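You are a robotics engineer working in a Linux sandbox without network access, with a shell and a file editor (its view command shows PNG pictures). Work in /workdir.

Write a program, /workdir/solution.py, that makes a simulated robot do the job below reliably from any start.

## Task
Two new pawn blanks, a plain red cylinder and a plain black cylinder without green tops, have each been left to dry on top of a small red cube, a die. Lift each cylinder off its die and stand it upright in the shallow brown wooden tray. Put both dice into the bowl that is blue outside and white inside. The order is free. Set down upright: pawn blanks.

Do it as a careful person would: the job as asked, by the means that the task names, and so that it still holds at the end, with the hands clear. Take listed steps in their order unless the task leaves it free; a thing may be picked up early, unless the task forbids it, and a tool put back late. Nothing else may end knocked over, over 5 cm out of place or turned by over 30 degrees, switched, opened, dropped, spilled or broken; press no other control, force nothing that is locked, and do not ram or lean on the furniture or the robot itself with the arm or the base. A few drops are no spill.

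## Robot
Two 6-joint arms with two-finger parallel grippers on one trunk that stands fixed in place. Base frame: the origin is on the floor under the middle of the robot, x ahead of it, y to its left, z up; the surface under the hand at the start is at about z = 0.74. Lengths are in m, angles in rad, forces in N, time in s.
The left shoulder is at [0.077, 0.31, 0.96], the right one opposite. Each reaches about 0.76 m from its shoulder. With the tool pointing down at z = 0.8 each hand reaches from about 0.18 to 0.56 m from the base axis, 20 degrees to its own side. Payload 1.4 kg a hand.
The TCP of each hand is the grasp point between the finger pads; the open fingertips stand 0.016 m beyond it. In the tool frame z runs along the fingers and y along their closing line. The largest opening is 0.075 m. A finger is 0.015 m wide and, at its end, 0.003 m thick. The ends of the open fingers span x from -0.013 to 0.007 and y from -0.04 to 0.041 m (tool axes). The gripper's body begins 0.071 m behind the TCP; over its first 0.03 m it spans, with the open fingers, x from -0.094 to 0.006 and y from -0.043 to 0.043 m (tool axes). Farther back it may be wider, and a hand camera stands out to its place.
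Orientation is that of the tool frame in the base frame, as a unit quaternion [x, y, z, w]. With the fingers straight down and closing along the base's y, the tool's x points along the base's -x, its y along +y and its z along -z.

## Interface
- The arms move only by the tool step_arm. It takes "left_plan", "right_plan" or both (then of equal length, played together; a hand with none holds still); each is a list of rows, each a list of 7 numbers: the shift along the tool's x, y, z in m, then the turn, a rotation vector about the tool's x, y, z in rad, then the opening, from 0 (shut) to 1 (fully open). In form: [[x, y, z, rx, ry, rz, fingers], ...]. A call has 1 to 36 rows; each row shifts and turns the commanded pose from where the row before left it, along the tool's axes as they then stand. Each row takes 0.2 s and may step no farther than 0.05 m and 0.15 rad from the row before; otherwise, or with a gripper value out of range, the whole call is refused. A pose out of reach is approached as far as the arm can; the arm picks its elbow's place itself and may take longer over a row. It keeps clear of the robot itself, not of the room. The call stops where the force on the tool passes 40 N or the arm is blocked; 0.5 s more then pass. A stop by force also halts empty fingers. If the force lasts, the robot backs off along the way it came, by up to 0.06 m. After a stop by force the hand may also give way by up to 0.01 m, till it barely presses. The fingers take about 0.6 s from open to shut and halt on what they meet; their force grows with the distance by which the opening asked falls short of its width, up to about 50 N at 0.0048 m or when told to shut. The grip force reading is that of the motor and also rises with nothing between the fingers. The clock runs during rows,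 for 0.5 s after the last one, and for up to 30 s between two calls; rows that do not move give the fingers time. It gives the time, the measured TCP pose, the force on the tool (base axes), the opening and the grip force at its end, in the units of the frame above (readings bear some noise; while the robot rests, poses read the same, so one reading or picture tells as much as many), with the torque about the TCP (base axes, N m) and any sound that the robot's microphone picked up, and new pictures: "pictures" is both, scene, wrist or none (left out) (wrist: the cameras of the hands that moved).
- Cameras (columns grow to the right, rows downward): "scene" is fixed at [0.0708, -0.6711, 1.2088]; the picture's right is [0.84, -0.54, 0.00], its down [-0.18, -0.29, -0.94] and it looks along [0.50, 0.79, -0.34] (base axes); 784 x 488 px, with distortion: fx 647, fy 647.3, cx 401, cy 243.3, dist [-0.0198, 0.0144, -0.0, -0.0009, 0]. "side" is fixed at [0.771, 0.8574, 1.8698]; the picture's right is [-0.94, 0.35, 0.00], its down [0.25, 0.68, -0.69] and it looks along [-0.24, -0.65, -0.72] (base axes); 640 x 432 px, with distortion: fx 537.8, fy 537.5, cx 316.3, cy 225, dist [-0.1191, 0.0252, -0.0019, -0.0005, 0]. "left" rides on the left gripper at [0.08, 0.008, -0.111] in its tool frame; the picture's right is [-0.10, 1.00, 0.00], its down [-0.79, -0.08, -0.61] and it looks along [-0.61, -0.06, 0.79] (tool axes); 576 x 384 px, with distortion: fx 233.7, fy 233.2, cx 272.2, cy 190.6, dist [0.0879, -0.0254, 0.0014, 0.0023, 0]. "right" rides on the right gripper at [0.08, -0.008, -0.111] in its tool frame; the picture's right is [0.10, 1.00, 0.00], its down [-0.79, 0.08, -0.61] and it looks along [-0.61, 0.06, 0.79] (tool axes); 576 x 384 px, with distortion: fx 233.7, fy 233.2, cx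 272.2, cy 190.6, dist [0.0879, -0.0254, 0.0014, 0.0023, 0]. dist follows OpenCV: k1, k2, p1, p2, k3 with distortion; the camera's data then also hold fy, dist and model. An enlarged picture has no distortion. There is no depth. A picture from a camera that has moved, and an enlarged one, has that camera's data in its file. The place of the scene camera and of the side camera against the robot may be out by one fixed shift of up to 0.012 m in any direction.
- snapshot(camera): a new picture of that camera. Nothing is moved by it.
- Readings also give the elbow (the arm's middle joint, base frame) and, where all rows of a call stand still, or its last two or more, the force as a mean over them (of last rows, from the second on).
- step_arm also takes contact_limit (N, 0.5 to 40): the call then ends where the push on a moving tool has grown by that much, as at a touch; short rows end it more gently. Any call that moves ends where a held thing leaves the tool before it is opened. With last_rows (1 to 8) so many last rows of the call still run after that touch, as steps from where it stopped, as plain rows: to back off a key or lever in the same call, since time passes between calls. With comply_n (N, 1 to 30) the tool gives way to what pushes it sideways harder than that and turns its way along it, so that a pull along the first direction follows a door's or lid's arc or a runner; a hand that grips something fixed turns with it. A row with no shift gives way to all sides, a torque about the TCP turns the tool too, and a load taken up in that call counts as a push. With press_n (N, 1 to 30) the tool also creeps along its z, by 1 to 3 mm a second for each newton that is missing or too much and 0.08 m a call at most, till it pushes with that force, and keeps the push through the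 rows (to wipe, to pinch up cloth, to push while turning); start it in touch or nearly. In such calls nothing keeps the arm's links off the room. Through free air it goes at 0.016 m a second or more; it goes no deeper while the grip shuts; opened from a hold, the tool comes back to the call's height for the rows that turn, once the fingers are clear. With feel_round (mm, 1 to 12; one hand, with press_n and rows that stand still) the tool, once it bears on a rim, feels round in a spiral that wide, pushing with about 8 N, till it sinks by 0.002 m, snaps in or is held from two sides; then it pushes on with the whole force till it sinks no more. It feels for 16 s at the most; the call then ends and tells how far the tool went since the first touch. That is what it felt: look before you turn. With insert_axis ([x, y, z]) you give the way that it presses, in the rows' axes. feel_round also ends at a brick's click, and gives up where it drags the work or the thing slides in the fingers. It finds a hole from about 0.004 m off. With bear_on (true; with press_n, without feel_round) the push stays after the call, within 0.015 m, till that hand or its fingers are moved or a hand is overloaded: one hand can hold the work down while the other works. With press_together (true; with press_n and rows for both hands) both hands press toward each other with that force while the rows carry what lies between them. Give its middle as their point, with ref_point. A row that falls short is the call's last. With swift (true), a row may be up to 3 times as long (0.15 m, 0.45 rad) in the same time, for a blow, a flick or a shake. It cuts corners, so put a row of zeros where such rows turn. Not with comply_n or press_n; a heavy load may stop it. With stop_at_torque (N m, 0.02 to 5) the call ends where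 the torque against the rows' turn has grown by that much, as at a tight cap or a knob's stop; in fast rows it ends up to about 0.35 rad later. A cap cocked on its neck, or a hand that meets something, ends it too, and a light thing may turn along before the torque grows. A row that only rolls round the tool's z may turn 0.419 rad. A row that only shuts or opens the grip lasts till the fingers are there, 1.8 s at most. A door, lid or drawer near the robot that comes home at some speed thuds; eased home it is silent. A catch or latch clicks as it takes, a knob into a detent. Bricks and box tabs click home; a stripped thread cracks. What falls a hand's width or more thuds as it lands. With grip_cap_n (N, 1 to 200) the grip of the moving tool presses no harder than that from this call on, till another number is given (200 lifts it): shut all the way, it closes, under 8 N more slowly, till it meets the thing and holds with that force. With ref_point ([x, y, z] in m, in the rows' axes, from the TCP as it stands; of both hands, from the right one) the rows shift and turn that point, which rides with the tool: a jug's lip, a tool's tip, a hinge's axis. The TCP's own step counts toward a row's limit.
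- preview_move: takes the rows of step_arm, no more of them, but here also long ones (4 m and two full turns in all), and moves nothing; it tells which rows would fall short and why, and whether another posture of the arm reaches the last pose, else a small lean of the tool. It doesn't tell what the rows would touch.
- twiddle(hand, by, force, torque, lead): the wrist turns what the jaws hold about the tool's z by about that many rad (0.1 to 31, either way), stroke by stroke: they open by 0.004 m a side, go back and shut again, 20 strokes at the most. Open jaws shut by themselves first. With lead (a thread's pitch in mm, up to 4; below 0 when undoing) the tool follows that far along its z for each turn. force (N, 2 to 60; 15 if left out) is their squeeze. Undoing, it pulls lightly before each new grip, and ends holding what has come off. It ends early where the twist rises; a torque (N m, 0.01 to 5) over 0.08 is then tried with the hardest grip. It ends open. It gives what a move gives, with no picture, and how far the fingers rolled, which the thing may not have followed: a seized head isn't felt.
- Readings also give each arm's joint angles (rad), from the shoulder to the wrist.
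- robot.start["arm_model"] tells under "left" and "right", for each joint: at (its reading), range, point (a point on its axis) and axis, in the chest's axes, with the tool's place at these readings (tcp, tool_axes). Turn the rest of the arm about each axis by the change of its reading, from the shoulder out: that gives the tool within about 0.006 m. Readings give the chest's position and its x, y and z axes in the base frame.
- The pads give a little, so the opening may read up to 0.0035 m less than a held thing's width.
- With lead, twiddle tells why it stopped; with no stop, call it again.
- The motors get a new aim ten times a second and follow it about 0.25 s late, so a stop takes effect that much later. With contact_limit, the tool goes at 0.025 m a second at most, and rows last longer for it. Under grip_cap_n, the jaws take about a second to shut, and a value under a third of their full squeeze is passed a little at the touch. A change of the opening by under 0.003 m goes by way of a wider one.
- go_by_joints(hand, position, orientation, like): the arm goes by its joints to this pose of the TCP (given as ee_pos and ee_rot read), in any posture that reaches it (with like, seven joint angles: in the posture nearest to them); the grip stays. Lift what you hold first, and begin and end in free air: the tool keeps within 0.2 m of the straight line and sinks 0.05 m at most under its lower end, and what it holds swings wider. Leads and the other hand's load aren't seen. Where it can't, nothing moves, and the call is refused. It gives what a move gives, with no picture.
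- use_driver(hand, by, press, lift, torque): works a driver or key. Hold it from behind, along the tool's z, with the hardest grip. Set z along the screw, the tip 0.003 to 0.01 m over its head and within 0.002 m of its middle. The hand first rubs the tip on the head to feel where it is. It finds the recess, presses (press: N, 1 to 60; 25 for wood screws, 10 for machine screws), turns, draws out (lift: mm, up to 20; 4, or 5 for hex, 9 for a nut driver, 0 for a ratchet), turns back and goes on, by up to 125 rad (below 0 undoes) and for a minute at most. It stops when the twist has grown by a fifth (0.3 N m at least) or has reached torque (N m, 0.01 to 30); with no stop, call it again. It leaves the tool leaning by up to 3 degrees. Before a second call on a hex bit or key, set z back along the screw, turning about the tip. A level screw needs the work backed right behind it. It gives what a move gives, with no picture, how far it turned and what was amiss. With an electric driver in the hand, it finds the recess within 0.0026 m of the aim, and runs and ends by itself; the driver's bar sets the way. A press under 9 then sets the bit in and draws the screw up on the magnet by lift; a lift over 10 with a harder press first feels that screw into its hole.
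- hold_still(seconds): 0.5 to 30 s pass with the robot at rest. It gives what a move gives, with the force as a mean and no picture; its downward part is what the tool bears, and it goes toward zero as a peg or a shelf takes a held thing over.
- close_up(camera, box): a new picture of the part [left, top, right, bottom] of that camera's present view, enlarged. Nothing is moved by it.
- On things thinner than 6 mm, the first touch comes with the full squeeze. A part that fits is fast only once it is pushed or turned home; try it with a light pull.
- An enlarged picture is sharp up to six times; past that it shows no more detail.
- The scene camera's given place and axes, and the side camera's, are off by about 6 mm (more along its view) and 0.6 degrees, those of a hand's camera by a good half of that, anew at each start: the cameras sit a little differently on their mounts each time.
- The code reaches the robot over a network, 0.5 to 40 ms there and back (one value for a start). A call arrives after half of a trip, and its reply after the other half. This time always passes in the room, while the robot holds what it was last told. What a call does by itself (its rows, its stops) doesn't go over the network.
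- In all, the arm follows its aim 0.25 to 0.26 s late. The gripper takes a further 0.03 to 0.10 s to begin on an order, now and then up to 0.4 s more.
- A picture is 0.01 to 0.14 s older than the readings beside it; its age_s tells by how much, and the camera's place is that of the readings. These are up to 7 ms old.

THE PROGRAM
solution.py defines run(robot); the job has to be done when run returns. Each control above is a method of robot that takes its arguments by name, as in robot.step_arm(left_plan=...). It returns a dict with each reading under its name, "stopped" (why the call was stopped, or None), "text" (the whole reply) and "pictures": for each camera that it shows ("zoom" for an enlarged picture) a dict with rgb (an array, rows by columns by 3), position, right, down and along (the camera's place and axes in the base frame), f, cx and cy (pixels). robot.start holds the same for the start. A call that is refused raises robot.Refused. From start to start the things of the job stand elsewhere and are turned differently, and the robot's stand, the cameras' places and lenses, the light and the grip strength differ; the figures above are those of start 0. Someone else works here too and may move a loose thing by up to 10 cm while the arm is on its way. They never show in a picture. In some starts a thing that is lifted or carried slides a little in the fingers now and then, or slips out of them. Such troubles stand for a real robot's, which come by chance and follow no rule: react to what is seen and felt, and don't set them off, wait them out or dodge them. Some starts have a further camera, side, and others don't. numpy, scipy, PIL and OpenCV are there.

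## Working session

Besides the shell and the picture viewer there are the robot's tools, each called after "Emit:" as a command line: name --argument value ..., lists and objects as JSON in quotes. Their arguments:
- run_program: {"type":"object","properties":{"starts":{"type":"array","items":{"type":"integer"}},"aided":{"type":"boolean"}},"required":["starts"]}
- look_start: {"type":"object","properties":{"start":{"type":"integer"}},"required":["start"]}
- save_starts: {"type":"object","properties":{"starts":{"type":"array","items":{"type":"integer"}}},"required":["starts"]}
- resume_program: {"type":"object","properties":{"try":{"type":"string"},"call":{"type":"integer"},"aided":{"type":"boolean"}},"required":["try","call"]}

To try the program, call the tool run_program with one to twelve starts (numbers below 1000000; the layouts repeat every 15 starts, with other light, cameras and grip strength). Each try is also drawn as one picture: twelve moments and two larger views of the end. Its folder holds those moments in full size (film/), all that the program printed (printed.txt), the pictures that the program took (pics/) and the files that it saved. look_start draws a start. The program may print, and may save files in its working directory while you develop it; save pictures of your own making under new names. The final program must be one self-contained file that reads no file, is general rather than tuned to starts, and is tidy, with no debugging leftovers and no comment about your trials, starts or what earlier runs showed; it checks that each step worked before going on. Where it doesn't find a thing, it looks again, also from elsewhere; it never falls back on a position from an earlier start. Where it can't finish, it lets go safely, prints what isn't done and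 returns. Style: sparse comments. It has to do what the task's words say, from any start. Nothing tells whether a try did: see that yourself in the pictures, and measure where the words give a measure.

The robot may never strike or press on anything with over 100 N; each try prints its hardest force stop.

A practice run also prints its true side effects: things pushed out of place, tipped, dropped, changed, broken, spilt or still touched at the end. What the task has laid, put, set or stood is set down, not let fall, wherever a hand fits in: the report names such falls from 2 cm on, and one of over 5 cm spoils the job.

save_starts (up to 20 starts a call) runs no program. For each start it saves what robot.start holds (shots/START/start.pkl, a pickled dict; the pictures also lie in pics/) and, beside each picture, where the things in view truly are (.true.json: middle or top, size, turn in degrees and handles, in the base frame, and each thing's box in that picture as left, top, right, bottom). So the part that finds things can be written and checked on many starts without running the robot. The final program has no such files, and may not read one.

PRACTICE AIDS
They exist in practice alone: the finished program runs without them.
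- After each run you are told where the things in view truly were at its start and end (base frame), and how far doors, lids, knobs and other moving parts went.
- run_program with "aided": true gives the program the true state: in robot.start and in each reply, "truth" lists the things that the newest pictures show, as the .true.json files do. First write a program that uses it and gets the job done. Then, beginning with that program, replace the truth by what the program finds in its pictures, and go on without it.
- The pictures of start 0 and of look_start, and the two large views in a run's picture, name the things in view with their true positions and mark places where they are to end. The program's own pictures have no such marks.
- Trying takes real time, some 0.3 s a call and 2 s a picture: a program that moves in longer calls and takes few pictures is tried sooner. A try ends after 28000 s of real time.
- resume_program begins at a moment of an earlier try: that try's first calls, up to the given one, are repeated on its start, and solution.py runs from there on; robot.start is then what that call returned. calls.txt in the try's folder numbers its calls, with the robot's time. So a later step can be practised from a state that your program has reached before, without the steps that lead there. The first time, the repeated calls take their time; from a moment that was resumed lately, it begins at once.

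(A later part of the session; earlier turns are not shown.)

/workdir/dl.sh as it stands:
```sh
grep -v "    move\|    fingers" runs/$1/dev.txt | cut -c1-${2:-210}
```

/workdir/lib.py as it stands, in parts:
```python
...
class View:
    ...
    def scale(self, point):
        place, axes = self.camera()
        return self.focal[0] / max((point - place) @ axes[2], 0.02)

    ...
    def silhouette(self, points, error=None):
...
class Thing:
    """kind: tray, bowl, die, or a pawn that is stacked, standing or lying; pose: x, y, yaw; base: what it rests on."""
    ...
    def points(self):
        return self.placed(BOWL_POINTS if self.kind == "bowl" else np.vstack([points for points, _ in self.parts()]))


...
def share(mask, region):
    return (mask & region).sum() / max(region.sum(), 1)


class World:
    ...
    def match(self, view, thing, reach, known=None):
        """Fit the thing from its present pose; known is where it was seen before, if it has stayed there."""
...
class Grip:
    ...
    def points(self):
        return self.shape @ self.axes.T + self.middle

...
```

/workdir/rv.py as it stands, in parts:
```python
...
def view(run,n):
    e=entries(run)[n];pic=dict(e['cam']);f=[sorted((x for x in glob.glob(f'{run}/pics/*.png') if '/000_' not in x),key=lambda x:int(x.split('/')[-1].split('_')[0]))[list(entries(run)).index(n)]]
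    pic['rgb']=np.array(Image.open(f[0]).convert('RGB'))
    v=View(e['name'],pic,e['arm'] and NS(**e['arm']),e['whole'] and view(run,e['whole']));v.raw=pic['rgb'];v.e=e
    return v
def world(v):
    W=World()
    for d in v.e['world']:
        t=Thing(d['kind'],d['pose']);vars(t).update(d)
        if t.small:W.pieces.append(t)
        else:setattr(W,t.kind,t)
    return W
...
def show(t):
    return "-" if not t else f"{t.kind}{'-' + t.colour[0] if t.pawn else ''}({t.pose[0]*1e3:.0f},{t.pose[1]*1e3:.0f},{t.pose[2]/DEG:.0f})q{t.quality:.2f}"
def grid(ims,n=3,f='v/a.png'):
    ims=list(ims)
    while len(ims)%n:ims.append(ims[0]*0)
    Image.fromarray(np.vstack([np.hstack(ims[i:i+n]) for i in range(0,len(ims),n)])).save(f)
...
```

Emit:
run_program --starts '[51,52,53,54,55,56,57,58,59]'

```text
start 51: the program ran to its end; ended at 140 s after 143 calls; force stops 0; side effects: none; picture: runs/014_start51/film.png
truly, at the start (base frame, m): pawn blank middle [0.48, 0.1, 0.771], turned -90.0 degrees; piece tray top [0.731, 0.132, 0.745], turned 91.0 degrees; pawn blank middle [0.48, -0.05, 0.771], turned -90.0 degrees; dice middle [0.48, 0.1, 0.748], turned -90.0 degrees; bowl middle [0.649, -0.081, 0.774], turned -173.0 degrees; dice middle [0.48, -0.05, 0.748], turned -90.0 degrees; kitchen scale tare button middle [0.609, -0.36, 0.759], slid to -0.0 (shut 0.0, open 0.002)
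truly, at the end (base frame, m): pawn blank middle [0.728, 0.165, 0.76], turned -61.0 degrees; piece tray top [0.731, 0.132, 0.745], turned 91.0 degrees; pawn blank middle [0.723, 0.101, 0.76], turned -68.0 degrees; dice middle [0.661, -0.077, 0.756], turned -161.0 degrees; bowl middle [0.649, -0.081, 0.774], turned -173.0 degrees; dice middle [0.631, -0.089, 0.756], turned -68.0 degrees; work light switch middle [0.592, -0.49, 0.769], turned to 10.0 degrees (shut -10.0, open 10.0); kitchen scale tare button middle [0.609, -0.36, 0.759], slid to -0.0 (shut 0.0, open 0.002); adapter plug middle [0.67, -0.49, 0.788], turned 90.0 degrees
truly, parts that move: kitchen scale tare button slides from 0 (shut) to 2 (open) mm: -0 at the start, -0 to -0 on the way, -0 at the end; work light switch turns from -10 (shut) to 10 (open) degrees: 10 at the start, 10 to 10 on the way, 10 at the end; clock start key slides from 0 (shut) to 2 (open) mm: -0 at the start, -0 to -0 on the way, -0 at the end; clock minutes key slides from 0 (shut) to 2 (open) mm: -0 at the start, -0 to -0 on the way, -0 at the end; clock clear key slides from 0 (shut) to 2 (open) mm: -0 at the start, -0 to -0 on the way, -0 at the end; clock rocker turns from -6 (shut) to 6 (open) degrees: 6 at the start, 6 to 6 on the way, 6 at the end; clock battery lid turns from 0 (shut) to 110 (open) degrees: -0 at the start, -0 to -0 on the way, -0 at the end; top desk pedestal drawer slides from 0 (shut) to 455 (open) mm: 0 at the start, 0 to 0 on the way, 0 at the end
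Both pawn blanks stand in the tray and both dice lie in the bowl.

start 52: the program ran to its end; ended at 147 s after 169 calls; force stops 0; side effects: none; picture: runs/014_start52/film.png
truly, at the start (base frame, m): pawn blank middle [0.38, 0.05, 0.771], turned -90.0 degrees; piece tray top [0.501, 0.09, 0.745], turned -140.0 degrees; pawn blank middle [0.38, -0.1, 0.771], turned -90.0 degrees; dice middle [0.38, 0.05, 0.748], turned -90.0 degrees; bowl middle [0.6, -0.134, 0.774], turned 109.0 degrees; dice middle [0.38, -0.1, 0.748], turned -90.0 degrees; piece tray middle [0.501, 0.09, 0.751], turned -140.0 degrees; kitchen scale tare button middle [0.509, -0.41, 0.759], slid to -0.0 (shut 0.0, open 0.002); kitchen scale middle [0.595, -0.355, 0.749], turned -90.0 degrees
truly, at the end (base frame, m): pawn blank middle [0.53, 0.11, 0.76], turned -58.0 degrees; piece tray top [0.501, 0.09, 0.745], turned -140.0 degrees; pawn blank middle [0.481, 0.073, 0.76], turned -81.0 degrees; dice middle [0.58, -0.142, 0.756], turned -74.0 degrees; bowl middle [0.6, -0.134, 0.774], turned 109.0 degrees; dice middle [0.607, -0.133, 0.756], turned -74.0 degrees; work light switch middle [0.492, -0.54, 0.769], turned to 10.0 degrees (shut -10.0, open 10.0); kitchen scale tare button middle [0.509, -0.41, 0.759], slid to -0.0 (shut 0.0, open 0.002); adapter plug middle [0.57, -0.54, 0.788], turned 90.0 degrees; chess rook middle [0.605, 0.498, 0.795], turned -91.0 degrees; chess pawn middle [0.604, 0.529, 0.793], turned -98.0 degrees; chess knight middle [0.632, 0.497, 0.798], turned -60.0 degrees; chess pawn middle [0.628, 0.528, 0.793], turned -140.0 degrees; kitchen scale middle [0.595, -0.355, 0.749], turned -90.0 degrees; chess bishop middle [0.657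, 0.5, 0.798], turned -4.0 degrees; chess pawn middle [0.657, 0.529, 0.793], turned -35.0 degrees
truly, parts that move: kitchen scale tare button slides from 0 (shut) to 2 (open) mm: -0 at the start, -0 to -0 on the way, -0 at the end; work light switch turns from -10 (shut) to 10 (open) degrees: 10 at the start, 10 to 10 on the way, 10 at the end; clock start key slides from 0 (shut) to 2 (open) mm: -0 at the start, -0 to -0 on the way, -0 at the end; clock minutes key slides from 0 (shut) to 2 (open) mm: -0 at the start, -0 to -0 on the way, -0 at the end; clock clear key slides from 0 (shut) to 2 (open) mm: -0 at the start, -0 to -0 on the way, -0 at the end; clock rocker turns from -6 (shut) to 6 (open) degrees: 6 at the start, 6 to 6 on the way, 6 at the end; clock battery lid turns from 0 (shut) to 110 (open) degrees: -0 at the start, -0 to -0 on the way, -0 at the end
Trying again: the die is not where it was.
Both pawn blanks stand in the tray and both dice lie in the bowl.

start 53: the program ran to its end; ended at 134 s after 144 calls; force stops 0; side effects: none; picture: runs/014_start53/film.png
truly, at the start (base frame, m): pawn blank middle [0.43, 0.1, 0.771], turned -90.0 degrees; piece tray top [0.643, 0.046, 0.745], turned -15.0 degrees; pawn blank middle [0.43, -0.05, 0.771], turned -90.0 degrees; dice middle [0.43, 0.1, 0.748], turned -90.0 degrees; bowl middle [0.577, -0.123, 0.774], turned -3.0 degrees; dice middle [0.43, -0.05, 0.748], turned -90.0 degrees
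truly, at the end (base frame, m): pawn blank middle [0.618, 0.051, 0.76], turned -86.0 degrees; piece tray top [0.643, 0.046, 0.745], turned -15.0 degrees; pawn blank middle [0.678, 0.037, 0.76], turned -69.0 degrees; dice middle [0.578, -0.122, 0.756], turned -161.0 degrees; bowl middle [0.577, -0.123, 0.774], turned -3.0 degrees; dice middle [0.558, -0.124, 0.756], turned -100.0 degrees; work light switch middle [0.542, -0.49, 0.769], turned to 10.0 degrees (shut -10.0, open 10.0); kitchen scale tare button middle [0.559, -0.36, 0.759], slid to -0.0 (shut 0.0, open 0.002); adapter plug middle [0.62, -0.49, 0.788], turned 90.0 degrees; chess rook middle [0.655, 0.548, 0.795], turned -91.0 degrees; chess pawn middle [0.654, 0.579, 0.793], turned -98.0 degrees; chess knight middle [0.682, 0.547, 0.798], turned -60.0 degrees
truly, parts that move: work light switch turns from -10 (shut) to 10 (open) degrees: 10 at the start, 10 to 10 on the way, 10 at the end; kitchen scale tare button slides from 0 (shut) to 2 (open) mm: -0 at the start, -0 to -0 on the way, -0 at the end; clock start key slides from 0 (shut) to 2 (open) mm: -0 at the start, -0 to -0 on the way, -0 at the end; clock minutes key slides from 0 (shut) to 2 (open) mm: -0 at the start, -0 to -0 on the way, -0 at the end; clock clear key slides from 0 (shut) to 2 (open) mm: -0 at the start, -0 to -0 on the way, -0 at the end; clock rocker turns from -6 (shut) to 6 (open) degrees: 6 at the start, 6 to 6 on the way, 6 at the end; clock battery lid turns from 0 (shut) to 110 (open) degrees: -0 at the start, -0 to -0 on the way, -0 at the end; top desk pedestal drawer slides from 0 (shut) to 455 (open) mm: 0 at the start, 0 to 0 on the way, 0 at the end
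Both pawn blanks stand in the tray and both dice lie in the bowl.

start 54: the program ran to its end; ended at 129 s after 137 calls; force stops 0; side effects: none; picture: runs/014_start54/film.png
truly, at the start (base frame, m): pawn blank middle [0.48, 0.15, 0.771], turned -90.0 degrees; piece tray top [0.634, 0.13, 0.745], turned -179.0 degrees; pawn blank middle [0.48, 0.0, 0.771], turned -90.0 degrees; dice middle [0.48, 0.15, 0.748], turned -90.0 degrees; bowl middle [0.682, -0.045, 0.774], turned -157.0 degrees; dice middle [0.48, 0.0, 0.748], turned -90.0 degrees; kitchen scale tare button middle [0.609, -0.31, 0.759], slid to -0.0 (shut 0.0, open 0.002); piece tray middle [0.634, 0.13, 0.751], turned -179.0 degrees
truly, at the end (base frame, m): pawn blank middle [0.604, 0.131, 0.76], turned -88.0 degrees; piece tray top [0.634, 0.13, 0.745], turned -179.0 degrees; pawn blank middle [0.671, 0.128, 0.76], turned -56.0 degrees; dice middle [0.699, -0.035, 0.756], turned 128.0 degrees; bowl middle [0.682, -0.045, 0.774], turned -157.0 degrees; dice middle [0.678, -0.035, 0.756], turned -108.0 degrees; work light switch middle [0.592, -0.44, 0.769], turned to 10.0 degrees (shut -10.0, open 10.0); kitchen scale tare button middle [0.609, -0.31, 0.759], slid to -0.0 (shut 0.0, open 0.002); adapter plug middle [0.67, -0.44, 0.788], turned 90.0 degrees
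truly, parts that move: kitchen scale tare button slides from 0 (shut) to 2 (open) mm: -0 at the start, -0 to -0 on the way, -0 at the end; work light switch turns from -10 (shut) to 10 (open) degrees: 10 at the start, 10 to 10 on the way, 10 at the end; clock start key slides from 0 (shut) to 2 (open) mm: -0 at the start, -0 to -0 on the way, -0 at the end; clock minutes key slides from 0 (shut) to 2 (open) mm: -0 at the start, -0 to -0 on the way, -0 at the end; clock clear key slides from 0 (shut) to 2 (open) mm: -0 at the start, -0 to -0 on the way, -0 at the end; clock rocker turns from -6 (shut) to 6 (open) degrees: 6 at the start, 6 to 6 on the way, 6 at the end; clock battery lid turns from 0 (shut) to 110 (open) degrees: -0 at the start, -0 to -0 on the way, -0 at the end; top desk pedestal drawer slides from 0 (shut) to 455 (open) mm: 0 at the start, 0 to 0 on the way, 0 at the end
Both pawn blanks stand in the tray and both dice lie in the bowl.

start 55: the program ran to its end; ended at 119 s after 143 calls; force stops 0; side effects: none; picture: runs/014_start55/film.png
truly, at the start (base frame, m): pawn blank middle [0.43, 0.15, 0.771], turned -90.0 degrees; piece tray top [0.541, 0.193, 0.745], turned -62.0 degrees; pawn blank middle [0.43, 0.0, 0.771], turned -90.0 degrees; dice middle [0.43, 0.15, 0.748], turned -90.0 degrees; bowl middle [0.537, -0.003, 0.774], turned 6.0 degrees; dice middle [0.43, 0.0, 0.748], turned -90.0 degrees; piece tray middle [0.541, 0.193, 0.751], turned -62.0 degrees
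truly, at the end (base frame, m): pawn blank middle [0.562, 0.164, 0.76], turned -98.0 degrees; piece tray top [0.541, 0.193, 0.745], turned -62.0 degrees; pawn blank middle [0.539, 0.209, 0.76], turned -92.0 degrees; dice middle [0.544, -0.008, 0.756], turned -122.0 degrees; bowl middle [0.537, -0.003, 0.774], turned 6.0 degrees; dice middle [0.521, 0.006, 0.756], turned -122.0 degrees; work light switch middle [0.542, -0.44, 0.769], turned to 10.0 degrees (shut -10.0, open 10.0); adapter plug middle [0.62, -0.44, 0.788], turned 90.0 degrees; kitchen scale tare button middle [0.559, -0.31, 0.759], slid to -0.0 (shut 0.0, open 0.002); chess rook middle [0.655, 0.598, 0.795], turned -91.0 degrees; piece tray middle [0.541, 0.193, 0.751], turned -62.0 degrees; chess pawn middle [0.654, 0.629, 0.793], turned -98.0 degrees
truly, parts that move: work light switch turns from -10 (shut) to 10 (open) degrees: 10 at the start, 10 to 10 on the way, 10 at the end; kitchen scale tare button slides from 0 (shut) to 2 (open) mm: -0 at the start, -0 to -0 on the way, -0 at the end; clock start key slides from 0 (shut) to 2 (open) mm: -0 at the start, -0 to -0 on the way, -0 at the end; clock minutes key slides from 0 (shut) to 2 (open) mm: -0 at the start, -0 to -0 on the way, -0 at the end; clock clear key slides from 0 (shut) to 2 (open) mm: -0 at the start, -0 to -0 on the way, -0 at the end; clock rocker turns from -6 (shut) to 6 (open) degrees: 6 at the start, 6 to 6 on the way, 6 at the end; clock battery lid turns from 0 (shut) to 110 (open) degrees: -0 at the start, -0 to -0 on the way, -0 at the end; top desk pedestal drawer slides from 0 (shut) to 455 (open) mm: 0 at the start, 0 to 0 on the way, 0 at the end
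Both pawn blanks stand in the tray and both dice lie in the bowl.

start 56: the program ran to its end; ended at 145 s after 147 calls; force stops 0; side effects: none; picture: runs/014_start56/film.png
truly, at the start (base frame, m): pawn blank middle [0.38, 0.05, 0.771], turned -90.0 degrees; piece tray top [0.624, 0.063, 0.745], turned 63.0 degrees; pawn blank middle [0.38, -0.1, 0.771], turned -90.0 degrees; dice middle [0.38, 0.05, 0.748], turned -90.0 degrees; bowl middle [0.495, -0.142, 0.774], turned -14.0 degrees; dice middle [0.38, -0.1, 0.748], turned -90.0 degrees; kitchen scale tare button middle [0.509, -0.41, 0.759], slid to -0.0 (shut 0.0, open 0.002); kitchen scale middle [0.595, -0.355, 0.749], turned -90.0 degrees; piece tray middle [0.624, 0.063, 0.751], turned 63.0 degrees
truly, at the end (base frame, m): pawn blank middle [0.615, 0.034, 0.76], turned -92.0 degrees; piece tray top [0.624, 0.063, 0.745], turned 63.0 degrees; pawn blank middle [0.644, 0.089, 0.76], turned -57.0 degrees; dice middle [0.512, -0.159, 0.756], turned -130.0 degrees; bowl middle [0.495, -0.142, 0.774], turned -14.0 degrees; dice middle [0.491, -0.135, 0.756], turned -46.0 degrees; work light switch middle [0.492, -0.54, 0.769], turned to 10.0 degrees (shut -10.0, open 10.0); kitchen scale tare button middle [0.509, -0.41, 0.759], slid to -0.0 (shut 0.0, open 0.002); adapter plug middle [0.57, -0.54, 0.788], turned 90.0 degrees; chess rook middle [0.605, 0.498, 0.795], turned -91.0 degrees; chess pawn middle [0.604, 0.529, 0.793], turned -98.0 degrees; chess knight middle [0.632, 0.497, 0.798], turned -60.0 degrees; chess pawn middle [0.628, 0.528, 0.793], turned -140.0 degrees; kitchen scale middle [0.595, -0.355, 0.749], turned -90.0 degrees; chess bishop middle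 [0.657, 0.5, 0.798], turned -4.0 degrees; chess pawn middle [0.657, 0.529, 0.793], turned -35.0 degrees
truly, parts that move: kitchen scale tare button slides from 0 (shut) to 2 (open) mm: -0 at the start, -0 to -0 on the way, -0 at the end; work light switch turns from -10 (shut) to 10 (open) degrees: 10 at the start, 10 to 10 on the way, 10 at the end; clock start key slides from 0 (shut) to 2 (open) mm: -0 at the start, -0 to -0 on the way, -0 at the end; clock minutes key slides from 0 (shut) to 2 (open) mm: -0 at the start, -0 to -0 on the way, -0 at the end; clock clear key slides from 0 (shut) to 2 (open) mm: -0 at the start, -0 to -0 on the way, -0 at the end; clock rocker turns from -6 (shut) to 6 (open) degrees: 6 at the start, 6 to 6 on the way, 6 at the end; clock battery lid turns from 0 (shut) to 110 (open) degrees: -0 at the start, -0 to -0 on the way, -0 at the end
Both pawn blanks stand in the tray and both dice lie in the bowl.

start 57: the program ran to its end; ended at 144 s after 149 calls; force stops 0; side effects: none; picture: runs/014_start57/film.png
truly, at the start (base frame, m): pawn blank middle [0.48, 0.1, 0.771], turned -90.0 degrees; piece tray top [0.674, 0.148, 0.745], turned 43.0 degrees; pawn blank middle [0.48, -0.05, 0.771], turned -90.0 degrees; dice middle [0.48, 0.1, 0.748], turned -90.0 degrees; bowl middle [0.658, -0.094, 0.774], turned 27.0 degrees; dice middle [0.48, -0.05, 0.748], turned -90.0 degrees; kitchen scale tare button middle [0.609, -0.36, 0.759], slid to -0.0 (shut 0.0, open 0.002)
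truly, at the end (base frame, m): pawn blank middle [0.671, 0.136, 0.76], turned -79.0 degrees; piece tray top [0.675, 0.148, 0.745], turned 43.0 degrees; pawn blank middle [0.694, 0.174, 0.76], turned -91.0 degrees; dice middle [0.683, -0.088, 0.756], turned -162.0 degrees; bowl middle [0.658, -0.094, 0.774], turned 27.0 degrees; dice middle [0.678, -0.072, 0.76], turned 16.0 degrees; work light switch middle [0.592, -0.49, 0.769], turned to 10.0 degrees (shut -10.0, open 10.0); kitchen scale tare button middle [0.609, -0.36, 0.759], slid to -0.0 (shut 0.0, open 0.002); adapter plug middle [0.67, -0.49, 0.788], turned 90.0 degrees
truly, parts that move: kitchen scale tare button slides from 0 (shut) to 2 (open) mm: -0 at the start, -0 to -0 on the way, -0 at the end; work light switch turns from -10 (shut) to 10 (open) degrees: 10 at the start, 10 to 10 on the way, 10 at the end; clock start key slides from 0 (shut) to 2 (open) mm: -0 at the start, -0 to -0 on the way, -0 at the end; clock minutes key slides from 0 (shut) to 2 (open) mm: -0 at the start, -0 to -0 on the way, -0 at the end; clock clear key slides from 0 (shut) to 2 (open) mm: -0 at the start, -0 to -0 on the way, -0 at the end; clock rocker turns from -6 (shut) to 6 (open) degrees: 6 at the start, 6 to 6 on the way, 6 at the end; clock battery lid turns from 0 (shut) to 110 (open) degrees: -0 at the start, -0 to -0 on the way, -0 at the end; top desk pedestal drawer slides from 0 (shut) to 455 (open) mm: 0 at the start, 0 to 0 on the way, 0 at the end
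Both pawn blanks stand in the tray and both dice lie in the bowl.

start 58: the program ran to its end; ended at 128 s after 138 calls; force stops 0; side effects: none; picture: runs/014_start58/film.png
truly, at the start (base frame, m): pawn blank middle [0.43, 0.1, 0.771], turned -90.0 degrees; piece tray top [0.652, 0.131, 0.745], turned 19.0 degrees; pawn blank middle [0.43, -0.05, 0.771], turned -90.0 degrees; dice middle [0.43, 0.1, 0.748], turned -90.0 degrees; bowl middle [0.612, -0.059, 0.774], turned -8.0 degrees; dice middle [0.43, -0.05, 0.748], turned -90.0 degrees; piece tray middle [0.652, 0.131, 0.751], turned 19.0 degrees
truly, at the end (base frame, m): pawn blank middle [0.628, 0.12, 0.76], turned -64.0 degrees; piece tray top [0.652, 0.131, 0.745], turned 19.0 degrees; pawn blank middle [0.69, 0.141, 0.76], turned -46.0 degrees; dice middle [0.621, -0.056, 0.756], turned -155.0 degrees; bowl middle [0.612, -0.059, 0.774], turned -8.0 degrees; dice middle [0.588, -0.068, 0.756], turned -68.0 degrees; work light switch middle [0.542, -0.49, 0.769], turned to 10.0 degrees (shut -10.0, open 10.0); kitchen scale tare button middle [0.559, -0.36, 0.759], slid to -0.0 (shut 0.0, open 0.002); adapter plug middle [0.62, -0.49, 0.788], turned 90.0 degrees; chess rook middle [0.654, 0.548, 0.795], turned -91.0 degrees; chess pawn middle [0.654, 0.579, 0.793], turned -98.0 degrees; chess knight middle [0.682, 0.547, 0.798], turned -60.0 degrees; chess pawn middle [0.678, 0.579, 0.793], turned -140.0 degrees
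truly, parts that move: work light switch turns from -10 (shut) to 10 (open) degrees: 10 at the start, 10 to 10 on the way, 10 at the end; kitchen scale tare button slides from 0 (shut) to 2 (open) mm: -0 at the start, -0 to -0 on the way, -0 at the end; clock start key slides from 0 (shut) to 2 (open) mm: -0 at the start, -0 to -0 on the way, -0 at the end; clock minutes key slides from 0 (shut) to 2 (open) mm: -0 at the start, -0 to -0 on the way, -0 at the end; clock clear key slides from 0 (shut) to 2 (open) mm: -0 at the start, -0 to -0 on the way, -0 at the end; clock rocker turns from -6 (shut) to 6 (open) degrees: 6 at the start, 6 to 6 on the way, 6 at the end; clock battery lid turns from 0 (shut) to 110 (open) degrees: -0 at the start, -0 to -0 on the way, -0 at the end; top desk pedestal drawer slides from 0 (shut) to 455 (open) mm: 0 at the start, 0 to 0 on the way, 0 at the end
Both pawn blanks stand in the tray and both dice lie in the bowl.

start 59: the program ran to its end; ended at 139 s after 153 calls; force stops 0; side effects: none; picture: runs/014_start59/film.png
truly, at the start (base frame, m): pawn blank middle [0.43, 0.05, 0.771], turned -90.0 degrees; piece tray top [0.535, 0.054, 0.745], turned 106.0 degrees; pawn blank middle [0.43, -0.1, 0.771], turned -90.0 degrees; dice middle [0.43, 0.05, 0.748], turned -90.0 degrees; bowl middle [0.562, -0.158, 0.774], turned 64.0 degrees; dice middle [0.43, -0.1, 0.748], turned -90.0 degrees; piece tray middle [0.535, 0.054, 0.751], turned 106.0 degrees; chess rook middle [0.655, 0.498, 0.795], turned -91.0 degrees; chess pawn middle [0.654, 0.529, 0.793], turned -98.0 degrees; kitchen scale tare button middle [0.559, -0.41, 0.759], slid to -0.0 (shut 0.0, open 0.002)
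truly, at the end (base frame, m): pawn blank middle [0.548, 0.022, 0.76], turned -101.0 degrees; piece tray top [0.535, 0.054, 0.745], turned 106.0 degrees; pawn blank middle [0.53, 0.084, 0.76], turned -94.0 degrees; dice middle [0.543, -0.163, 0.756], turned -165.0 degrees; bowl middle [0.562, -0.158, 0.774], turned 64.0 degrees; dice middle [0.571, -0.156, 0.756], turned -74.0 degrees; work light switch middle [0.542, -0.54, 0.769], turned to 10.0 degrees (shut -10.0, open 10.0); kitchen scale tare button middle [0.559, -0.41, 0.759], slid to -0.0 (shut 0.0, open 0.002); adapter plug middle [0.62, -0.54, 0.788], turned 90.0 degrees; chess rook middle [0.655, 0.498, 0.795], turned -91.0 degrees; chess pawn middle [0.654, 0.529, 0.793], turned -98.0 degrees; chess knight middle [0.682, 0.497, 0.798], turned -60.0 degrees; kitchen scale middle [0.645, -0.355, 0.749], turned -90.0 degrees; chess pawn middle [0.678, 0.528, 0.793], turned -140.0 degrees
truly, parts that move: kitchen scale tare button slides from 0 (shut) to 2 (open) mm: -0 at the start, -0 to -0 on the way, -0 at the end; work light switch turns from -10 (shut) to 10 (open) degrees: 10 at the start, 10 to 10 on the way, 10 at the end; clock start key slides from 0 (shut) to 2 (open) mm: -0 at the start, -0 to -0 on the way, -0 at the end; clock minutes key slides from 0 (shut) to 2 (open) mm: -0 at the start, -0 to -0 on the way, -0 at the end; clock clear key slides from 0 (shut) to 2 (open) mm: -0 at the start, -0 to -0 on the way, -0 at the end; clock rocker turns from -6 (shut) to 6 (open) degrees: 6 at the start, 6 to 6 on the way, 6 at the end; clock battery lid turns from 0 (shut) to 110 (open) degrees: -0 at the start, -0 to -0 on the way, -0 at the end
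Trying again: the die is not where it was.
Both pawn blanks stand in the tray and both dice lie in the bowl.
```

```bash
cd /workdir && python3 an.py 014; python3 rv.py runs/013_start48 102 133 136 89 119 104
```

```text
014_start51 143 140.3 END | refq min 0.58 chg max 5.7,6.6| met min 0.58 fill min 0.66| touch z [-1, -1, -4, -5] xy [4, 5, 1, 3] cnt 0.00 0.00 0.80 0.77 1.53 | sta:l-25/45 sta:l-39/48 die:r92/33 die:r-1/30
      101 100.6     move r 1 to [657.8 -72.4 865.0] [20.7 39.0] off [3.2 0.0 8.5] F [-6.6 -3.0 -1.6]
      122 115.4  in hand 122 fill 0.73 met 0.87/1 w 15.1 middle [ 0.1 -0.1 11.6] change [-2.3 -0.1 -3.1] upright 33.1 change 3.0
      126 117.9 DELIVER 9.2 bowl die (array([636.0, -79.0, 763.0]), 21, 30) 0.4s
014_start52 169 146.8 END | refq min 0.00 chg max 23.5,3.4| met min 0.51 fill min 0.68| touch z [0, 1, -4, -4] xy [3, 3, 0, 1] cnt 0.00 0.00 0.78 0.75 1.49 | sta:l-38/30 sta:r32/30 die:r1/30 die:r0/30 die:r0/30
        2   0.0 mount right False [0.0 0.0 0.0]
        6   4.6 mount right False [0.0 0.0 0.0]
       11   6.6 mount left False [0.0 0.0 0.0]
       95  79.7 SETBACK the die is not where it was
014_start53 144 133.5 END | refq min 0.64 chg max 4.5,4.3| met min 0.57 fill min 0.66| touch z [2, -1, -2, -1] xy [4, 3, 2, 2] cnt 0.00 0.00 0.00 0.00 0.79 | sta:l-29/30 sta:l-44/42 die:r91/30 die:r0/30
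014_start54 137 129.2 END | refq min 0.60 chg max 6.9,3.9| met min 0.44 fill min 0.61| touch z [1, 0, -2, 0] xy [3, 5, 3, 3] cnt 0.79 1.42 | sta:l-19/30 sta:l-35/42 die:r83/39 die:r90/30
       87  75.8 DELIVER 8.0 bowl die (array([688.2, -32.6, 753.0]), 23, 48) 0.3s
       90  79.1  in hand 90 fill 0.79 met 0.69/1 w 14.9 middle [ 1.8 -0.1 15.4] change [ 1.0 -0.1  1.5] upright 52.4 change 13.5
       90  79.1 DELIVER 8.0 bowl die (array([693.7, -39.3, 763.0]), 22, 48) 0.4s
      117 103.0  in hand 117 fill 0.75 met 0.81/1 w 14.9 middle [-1.3 -0.5 12.4] change [-2.0 -0.5 -2.4] upright 35.8 change 5.9
      117 103.0 DELIVER 13.5 bowl die (array([693.7, -36.7, 763.0]), 23, 48) 0.4s
      120 106.5 DELIVER 13.6 bowl die (array([694.9, -39.2, 763.0]), 22, 48) 0.4s
014_start55 143 118.6 END | refq min 0.71 chg max 2.3,2.5| met min 0.49 fill min 0.73| touch z [1, 2, -2, -1] xy [6, 5, 2, 1] cnt 0.00 0.00 0.00 0.00 0.00 0.81 0.60 0.81 1.64 1.50 | sta:l-22/30 sta:l-9/36 die:l0/30 die:l0/36
        4   0.0 mount left False [0.0 0.0 0.0]
014_start56 147 145.1 END | refq min 0.82 chg max 2.5,1.8| met min 0.68 fill min 0.63| touch z [-1, 2, 1, -2] xy [3, 3, 2, 3] cnt 0.00 0.00 0.00 0.00 0.77 | sta:l-52/36 sta:l-38/33 die:l0/30 die:r-3/33
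       63  61.0  in hand 63 fill 0.85 met 0.70/1 w 17.1 middle [-1.8 -0.0  8.0] change [-1.5 -0.0 -2.3] upright 32.4 change -0.0
      100  92.5  in hand 100 fill 0.63 met 0.90/1 w 14.8 middle [-0.9  0.2 13.3] change [-1.9  0.2 -1.6] upright 48.0 change 18.1
014_start57 149 143.6 END | refq min 0.65 chg max 5.3,3.5| met min 0.35 fill min 0.14| touch z [1, 3, -1, 14] xy [5, 1, 2, 13] cnt 0.00 0.00 0.80 0.73 1.50 | sta:l-26/36 sta:l-40/42 die:r90/30 die:r0/30
       65  55.7  in hand 65 fill 0.87 met 0.73/1 w 17.2 middle [-1.0  0.4  8.0] change [-2.0  0.4 -2.2] upright 39.0 change -2.9
       90  83.6  in hand 90 fill 0.70 met 0.82/1 w 15.0 middle [-1.4  0.0 12.1] change [-1.7  0.0 -2.3] upright 32.9 change 2.7
       97  89.4  in hand 97 fill 0.14 met 0.35/2 w 15.0 middle [-1.4  0.0 12.1] change [0.0 0.0 0.0] upright 32.9 change 0.0
      124 112.8 DELIVER 7.1 bowl die (array([644.6, -91.8, 758.0]), 20, 30) 0.4s
      128 115.5 DELIVER 7.6 bowl die (array([667.9, -74.1, 748.0]), 40, 42) 0.2s
      132 118.9  in hand 132 fill 0.65 met 0.56/2 w 14.9 middle [ 0.8 -0.0 15.0] change [0.0 0.0 0.0] upright 30.0 change 0.0
014_start58 138 128.0 END | refq min 0.58 chg max 7.7,5.0| met min 0.55 fill min 0.66| touch z [0, 1, -3, -10] xy [2, 6, 3, 4] cnt 0.00 0.00 0.00 0.80 0.75 1.55 1.23 | sta:l-27/33 sta:l-43/42 die:r89/30 die:r-2/30
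       69  60.5     move l 5 to [585.2 161.8 904.7] [-14.0  29.0] off [ -5.7   2.2 -10.1] F [ 2.1 -0.5 -2.4]
       99  91.7     move r 1 to [611.0 -51.6 865.0] [24.3 30.2] off [ 1.1  0.7 11.2] F [-13.0  -6.6  -2.5]
      116 103.8  in hand 116 fill 0.71 met 0.81/1 w 15.0 middle [-1.5 -0.3 12.5] change [-1.9 -0.3 -2.6] upright 33.0 change 3.1
      120 106.2 DELIVER 7.5 bowl die (array([593.5, -59.7, 758.0]), 24, 21) 0.3s
      125 110.4     move r 2 to [587.9 -61.5 778.2] [24.2 21.0] off [ -3.8  -2.0 -10.1] F [ 8.5  4.4 -0.1]
014_start59 153 139.4 END | refq min 0.00 chg max 4.7,5.3| met min 0.56 fill min 0.64| touch z [-1, 0, -2, -2] xy [4, 1, 2, 1] cnt 0.00 0.00 0.00 0.73 0.73 | sta:l-34/30 sta:r28/36 die:r-1/30 die:r0/30 die:r87/30
      106  94.8 SETBACK the die is not where it was
      140 122.8  in hand 140 fill 0.64 met 0.56/2 w 14.9 middle [ 0.5  0.0 15.1] change [0.0 0.0 0.0] upright 29.7 change 0.0
```

View /workdir/v/a.png

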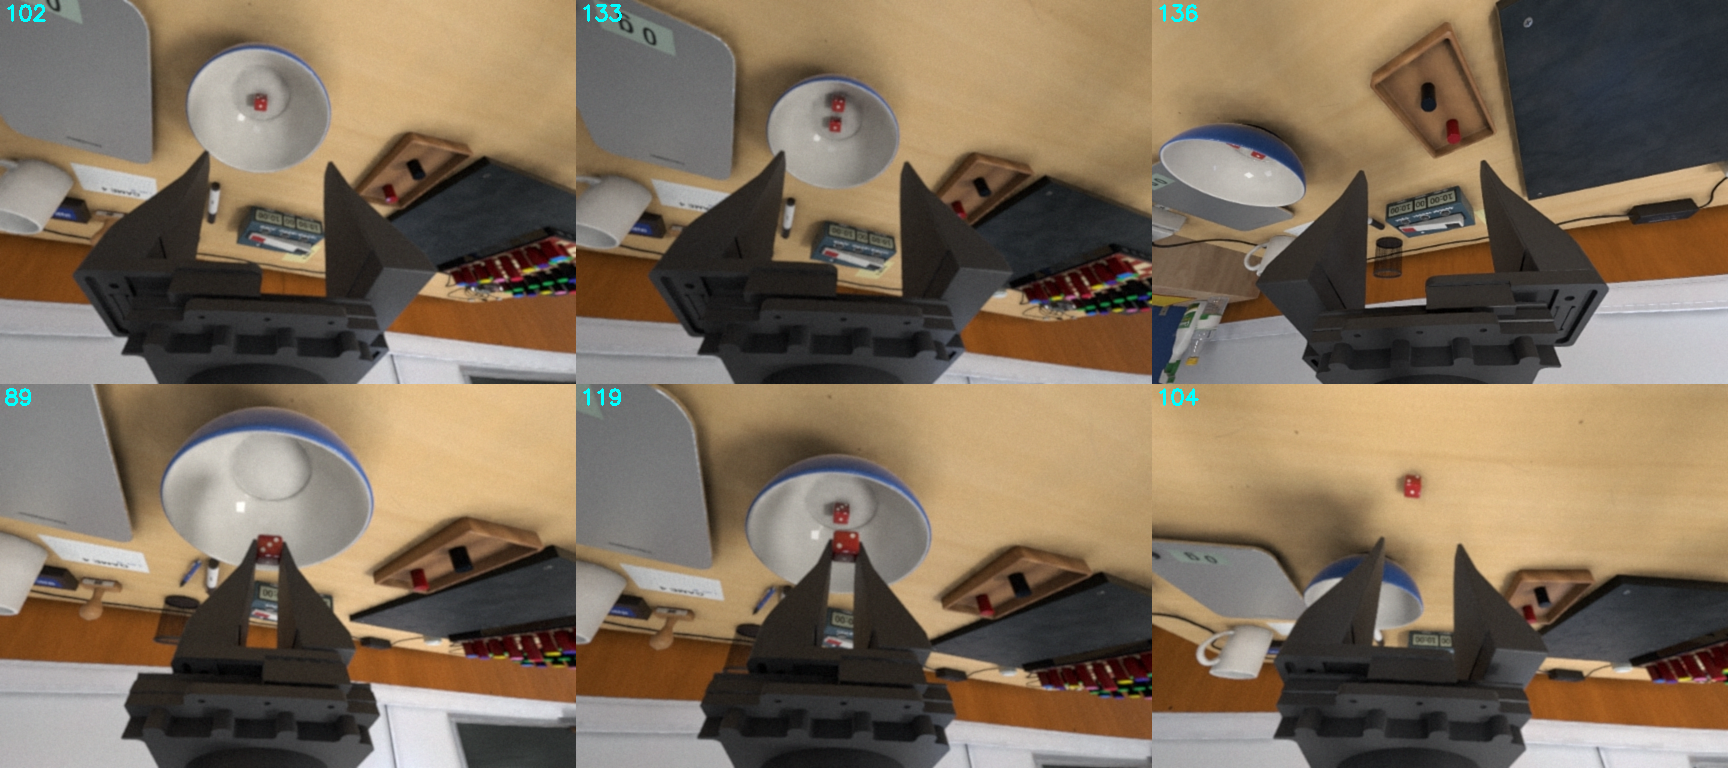

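```bash
cd /workdir && cat > t1.py <<'EOF'
from rv import *
for n in (102,133):
    v=view('runs/013_start48',n);W=world(v)
    t=Thing('bowl',W.bowl.pose);W.match(v,t,min(0.03*v.scale(t.foot),50),W.bowl)
    whole=v.silhouette(t.points(),t.sighting[0]);body=whole&~v.hand
    print(n,show(t),share(v.masks['blue'],body),share(v.cues['bowl']>.15,body))
EOF
python3 t1.py; sh dl.sh 014_start57 170 | sed -n '/GRASP die/,$p' | grep -v "examine"; python3 rv.py runs/014_start57 90 93 97 96 127 131
```

```text
102 bowl(575,-145,-8)q0.94 0.0005947660586835844 0.960943695479778
133 bowl(574,-148,-2)q0.93 0.0 0.9343338031672332
 75  66.3 GRASP die(477,100,-6)q0.00 5.7 ('right', 84, 33, 0.046) 0.7s
 78  75.7 scan 78 right tray(674,152,42)q0.81 die(476,104,-0)q0.80 standing-r(669,141,-8)q0.55 standing-b(692,179,-6)q0.44 d[-1.8 -4.5 -0.4] w[-5.3  2.7 -2.0]
 79  75.7 GRASP die(475,105,-0)q0.93 4.8 ('right', 90, 30, 0.046) 0.2s
 82  78.0  refine 82 True die(476,106,-0)q0.93 q0.83/1 change [3.0 0.6 4.3] d[-1.0 -5.1 -6.3] w[-4.7  2.0 -1.5]
 85  79.4  refine 85 True die(475,107,-2)q0.93 q0.66/1 change [0.2 3.5 0.3] d[-0.5 -6.1 -7.0] w[-4.7  2.4 -1.4]
 90  83.6  in hand 90 fill 0.70 met 0.82/1 w 15.0 middle [-1.4  0.0 12.1] change [-1.7  0.0 -2.3] upright 32.9 change 2.7
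 90  83.6 DELIVER 2.2 bowl die (array([668.4, -84.5, 748.0]), 20, 39) 0.2s
 93  86.8  in hand 93 fill 0.67 met 0.46/1 w 15.0 middle [-1.4  0.0 12.1] change [0.0 0.0 0.0] upright 32.9 change 0.0
 93  86.8  count 92 0 0.00
 93  86.8 scan 92 right bowl(656,-95,1)q0.91 tray(673,148,45)q0.78 standing-r(669,137,1)q0.64 d[ -0.8   1.4 -12.5] w[-2.0  2.9 -1.2]
 93  86.8 DELIVER 2.2 bowl die (array([670.4, -89.7, 748.0]), 19, 39) 0.2s
 97  89.4  in hand 97 fill 0.14 met 0.35/2 w 15.0 middle [-1.4  0.0 12.1] change [0.0 0.0 0.0] upright 32.9 change 0.0
100  93.8     anchor moved [ 0.9 -0.1  1.5] 0.8s
100  93.8     press moved [ 3.2  0.6 -7.5] F [-4.7 -1.9  3.7]
100  93.8  touch rel. expected [ 1.8  1.0 -1.0] d[ -0.7   0.3 -12.2] w[-2.5  3.0 -1.1]
106  99.5  count 106 1 0.80
106  99.5 scan 105 right bowl(656,-90,-12)q0.94 tray(674,150,43)q0.75 die(668,-88,0)q0.00 standing-r(669,140,3)q0.71 d[-0.1 -2.6 -9.4] w[-2.0  3.1 -1.2]
106  99.5 GRASP die(476,-49,-12)q0.00 9.4 ('right', -12, 30, 0.046) 0.6s
108 102.1 scan 108 right bowl(654,-88,1)q0.75 tray(674,151,42)q0.87 standing-b(693,178,-11)q0.90 standing-r(670,140,4)q0.82 die(477,-47,88)q0.81 d[ 1.4 -2.9 -5.4] w[-3.3 
109 102.1 GRASP die(478,-46,90)q0.81 9.2 ('right', 0, 30, 0.046) 0.3s
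112 104.6  refine 112 True die(478,-45,90)q0.81 q0.91/1 change [ 1.3 -1.3  2.1] d[-0.5 -2.9 -5.0] w[-2.9  2.1 -1.2]
115 106.1  refine 115 True die(479,-45,89)q0.81 q0.92/1 change [ 2.9  0.5 -0.4] d[-1.7 -2.9 -4.4] w[-2.8  2.0 -1.2]
124 112.8  in hand 124 fill 0.70 met 0.92/1 w 14.9 middle [ 0.8 -0.0 15.0] change [0.0 0.0 0.0] upright 30.0 change 0.0
124 112.8 DELIVER 7.1 bowl die (array([644.6, -91.8, 758.0]), 20, 30) 0.4s
127 115.5  in hand 127 fill 0.69 met 0.96/1 w 14.9 middle [ 0.8 -0.0 15.0] change [0.0 0.0 0.0] upright 30.0 change 0.0
128 115.5  count 128 1 0.73
128 115.5 scan 126 right bowl(658,-90,1)q0.84 tray(674,152,45)q0.75 die(659,-91,0)q0.00 standing-r(671,141,4)q0.69 d[ -4.0  -0.5 -15.4] w[-2.4  3.7 -0.8]
128 115.5 DELIVER 7.6 bowl die (array([667.9, -74.1, 748.0]), 40, 42) 0.2s
132 118.9  in hand 132 fill 0.65 met 0.56/2 w 14.9 middle [ 0.8 -0.0 15.0] change [0.0 0.0 0.0] upright 30.0 change 0.0
135 123.1     anchor moved [1.3 0.4 2.1] 0.8s
135 123.1     press moved [3.4 1.5 0.8] F [-3.6  0.4  4.5]
137 125.9     anchor moved [0.7 0.2 1.2] 0.7s
137 125.9     press moved [4.7 2.8 0.2] F [-1.5 -0.1  3.8]
137 125.9  touch rel. expected [12.0  5.8 13.5] d[ -1.1   0.8 -12.6] w[-2.4  3.3 -0.7]
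143 131.4  count 143 2 1.50
143 131.4 scan 142 right bowl(655,-89,7)q0.92 tray(673,152,43)q0.77 die(680,-76,0)q0.00 die(680,-76,0)q0.00 standing-r(669,142,-3)q0.70 d[ -0.2  -2.0 -10.4] w[-2.0  3.2 -
146 139.4 scan 146 left bowl(655,-90,-1)q0.58 tray(672,150,43)q0.95 standing-b(691,177,0)q0.99 standing-r(668,139,5)q0.98 d[-0.0  2.1 -0.9] w[ 3.7  0.2 -0.9]
149 143.6 END
```

View /workdir/v/a.png

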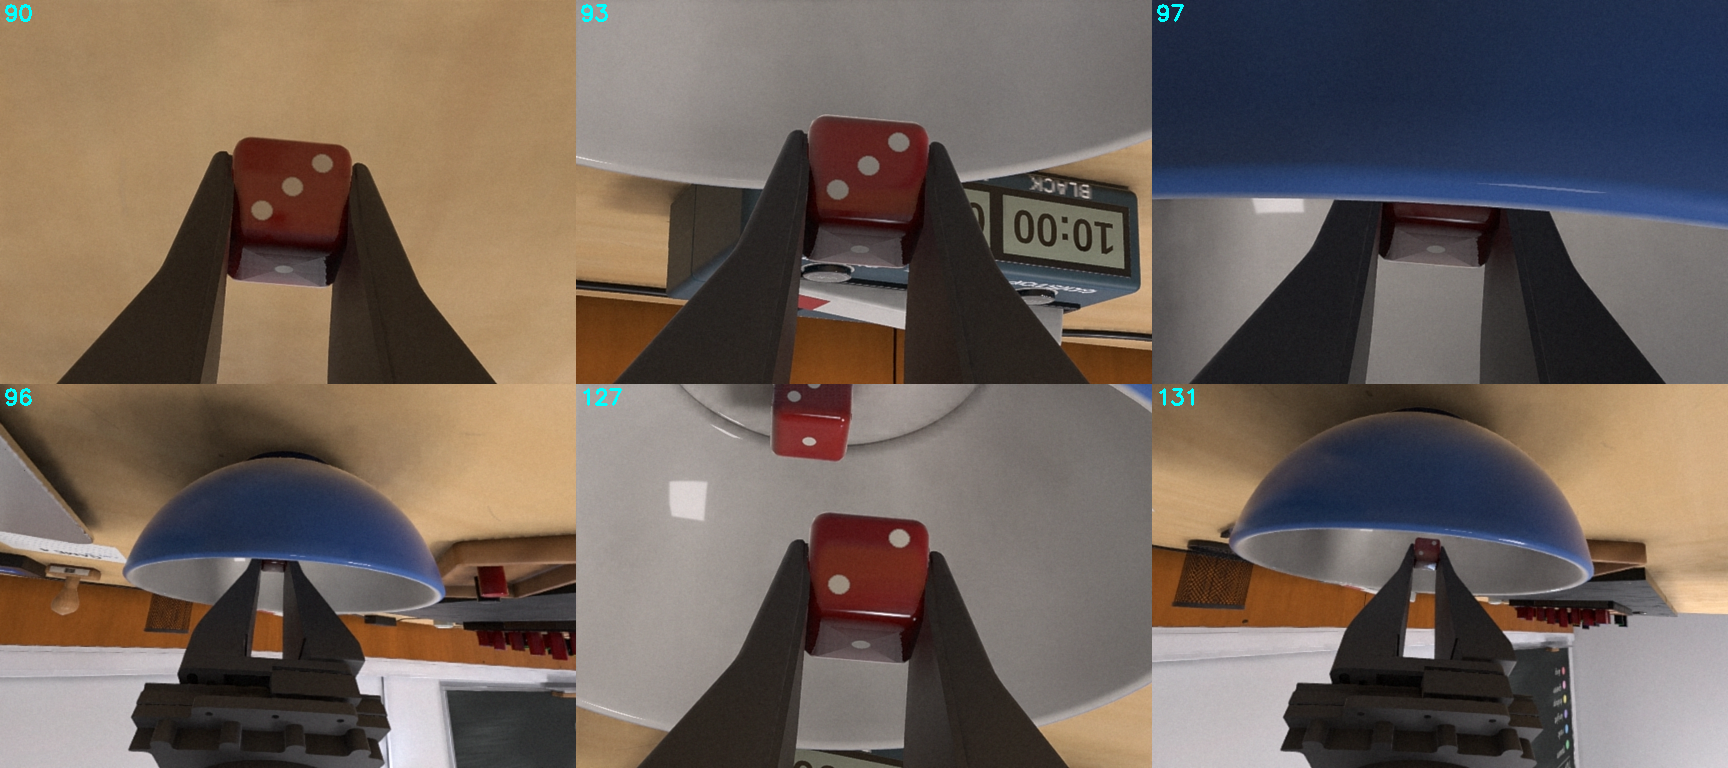

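```bash
cd /workdir && sh dl.sh 014_start52 170 | sed -n '/GRASP die/,/in hand/p'; sh dl.sh 014_start59 170 | sed -n '/ 9[0-9] .*GRASP die/,$p' | sed -n '1,14p'; grep "in hand" runs/014_start5[46]/dev.txt | cut -c1-150 | grep "w 1[45]"
cat > t2.py <<'EOF'
import sys
from rv import *
ims=[]
for a in sys.argv[1:]:
    r,n=a.split(':');r=glob.glob(f'runs/*{r}')[-1];im=cv2.resize(view(r,int(n)).raw,(432,288));cv2.putText(im,a,(4,20),0,.7,(0,255,255),2);ims.append(im)
grid(ims,4)
EOF
```

```text
 86  72.3 GRASP die(382,-97,5)q0.00 3.1 ('right', 5, 30, 0.046) 0.4s
 88  75.1 scan 88 right tray(499,93,39)q0.88 die(381,-97,-1)q0.94 standing-b(479,77,-0)q0.74 standing-r(529,113,3)q0.97 die(379,53,1)q0.65 d[ 1.1  0.9 -2.7] w[-0.0  0.7  
 89  75.1  examine 89 die(381,-97,-1)q0.94 -> die(381,-97,1)q0.85
 89  75.1 GRASP die(381,-97,1)q0.85 3.1 ('right', 1, 30, 0.046) 0.2s
 92  77.4  refine 92 True die(391,-95,1)q0.85 q0.04/10 change [23.0  4.8  0.8] d[-12.4  -2.8   0.1] w[-0.7  1.2  0.1]
 95  79.7  refine 95 False die(391,-95,1)q0.85 q0.00/7 change [-2.1 -0.8  0.8] d[-10.9  -2.4   0.1] w[-0.7  1.2  0.1]
 95  79.7 SETBACK the die is not where it was
 99  84.1  examine 99 die(479,-85,-0)q0.73 -> die(476,-83,-1)q0.86
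 99  84.1 scan 98 right tray(497,92,41)q0.92 standing-b(478,75,-1)q0.99 standing-r(526,113,-1)q0.84 die(378,53,0)q0.75 die(476,-83,-1)q0.86 d[-2.3  0.1  2.1] w[-1.2  0.5 
 99  84.1 GRASP die(476,-83,-1)q0.86 3.4 ('right', -1, 30, 0.046) 0.5s
101  86.9 scan 101 right bowl(599,-128,-5)q0.87 tray(498,93,41)q0.87 die(478,-84,-1)q0.91 standing-b(479,75,-1)q0.85 standing-r(528,113,8)q0.70 d[ 0.2 -0.1 -2.8] w[0.1 0.
102  86.9  examine 102 die(478,-84,-1)q0.91 -> die(478,-84,-0)q0.84
102  86.9 GRASP die(478,-84,-0)q0.84 3.4 ('right', 0, 30, 0.046) 0.2s
105  89.2  refine 105 True die(478,-83,-0)q0.84 q0.91/1 change [ 0.8  0.9 -0.4] d[-0.6 -0.9 -0.4] w[-0.1  0.9  0.1]
108  90.9  refine 108 True die(480,-83,-1)q0.84 q0.95/1 change [2.4 0.4 0.6] d[-1.9 -1.2 -0.1] w[-0.1  0.9  0.1]
116  97.1  in hand 116 fill 0.72 met 0.87/1 w 15.1 middle [-0.1  0.0 14.4] change [0.0 0.0 0.0] upright 29.8 change 0.0
132 112.2 GRASP die(378,53,0)q0.75 5.1 ('right', 0, 30, 0.046) 0.5s
134 115.7 scan 134 right bowl(597,-130,-3)q0.61 tray(501,93,40)q0.88 standing-b(482,76,-1)q0.99 die(380,51,0)q0.92 standing-r(531,113,1)q0.84 d[ 4.3 -6.3 -4.9] w[0.8 0.0 
135 115.7  examine 135 die(380,51,0)q0.92 -> die(382,51,-0)q0.88
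135 115.7 GRASP die(382,51,-0)q0.88 4.9 ('right', 0, 30, 0.046) 0.1s
138 118.0  refine 138 True die(382,52,-1)q0.88 q0.88/1 change [-0.2 -1.1  0.7] d[ 1.5 -5.3 -0.9] w[0.9 0.7 0.2]
141 119.6  refine 141 True die(382,51,-2)q0.88 q0.82/1 change [ 0.6 -1.9  2.7] d[ 0.9 -4.0 -2.0] w[0.6 0.7 0.1]
147 124.5  in hand 147 fill 0.71 met 0.84/1 w 15.1 middle [ 0.6 -0.0 14.3] change [0.0 0.0 0.0] upright 30.3 change 0.0
runs/014_start54/dev.txt: 87  75.8  in hand 87 fill 0.71 met 0.90/1 w 14.9 middle [ 0.8 -0.0 13.9] change [0.0 0.0 0.0] upright 39.0 change 0.0
runs/014_start54/dev.txt: 90  79.1  in hand 90 fill 0.79 met 0.69/1 w 14.9 middle [ 1.8 -0.1 15.4] change [ 1.0 -0.1  1.5] upright 52.4 change 13.5
runs/014_start54/dev.txt: 94  81.8  in hand 94 fill 0.78 met 0.81/1 w 14.9 middle [ 1.8 -0.1 15.4] change [0.0 0.0 0.0] upright 52.4 change 0.0
runs/014_start54/dev.txt:117 103.0  in hand 117 fill 0.75 met 0.81/1 w 14.9 middle [-1.3 -0.5 12.4] change [-2.0 -0.5 -2.4] upright 35.8 change 5.9
runs/014_start54/dev.txt:120 106.5  in hand 120 fill 0.66 met 0.44/1 w 14.9 middle [-1.3 -0.5 12.4] change [0.0 0.0 0.0] upright 35.8 change 0.0
runs/014_start54/dev.txt:124 109.0  in hand 124 fill 0.61 met 0.82/1 w 14.9 middle [-1.3 -0.5 12.4] change [0.0 0.0 0.0] upright 35.8 change 0.0
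runs/014_start56/dev.txt: 93  87.4  in hand 93 fill 0.73 met 0.94/1 w 14.8 middle [ 1.0  0.0 15.0] change [0.0 0.0 0.0] upright 29.8 change 0.0
runs/014_start56/dev.txt: 96  90.0  in hand 96 fill 0.70 met 0.84/1 w 14.8 middle [ 1.0  0.0 15.0] change [0.0 0.0 0.0] upright 29.8 change 0.0
runs/014_start56/dev.txt:100  92.5  in hand 100 fill 0.63 met 0.90/1 w 14.8 middle [-0.9  0.2 13.3] change [-1.9  0.2 -1.6] upright 48.0 change 18.1
runs/014_start56/dev.txt:126 122.9  in hand 126 fill 0.72 met 0.70/1 w 15.2 middle [-1.1  0.0 13.9] change [0.0 0.0 0.0] upright 32.9 change 0.0
runs/014_start56/dev.txt:129 124.9  in hand 129 fill 0.72 met 0.79/1 w 15.2 middle [-1.1  0.0 13.9] change [0.0 0.0 0.0] upright 32.9 change 0.0
runs/014_start56/dev.txt:134 127.6  in hand 134 fill 0.69 met 0.74/1 w 15.2 middle [-1.1  0.0 13.9] change [0.0 0.0 0.0] upright 32.9 change 0.0
```

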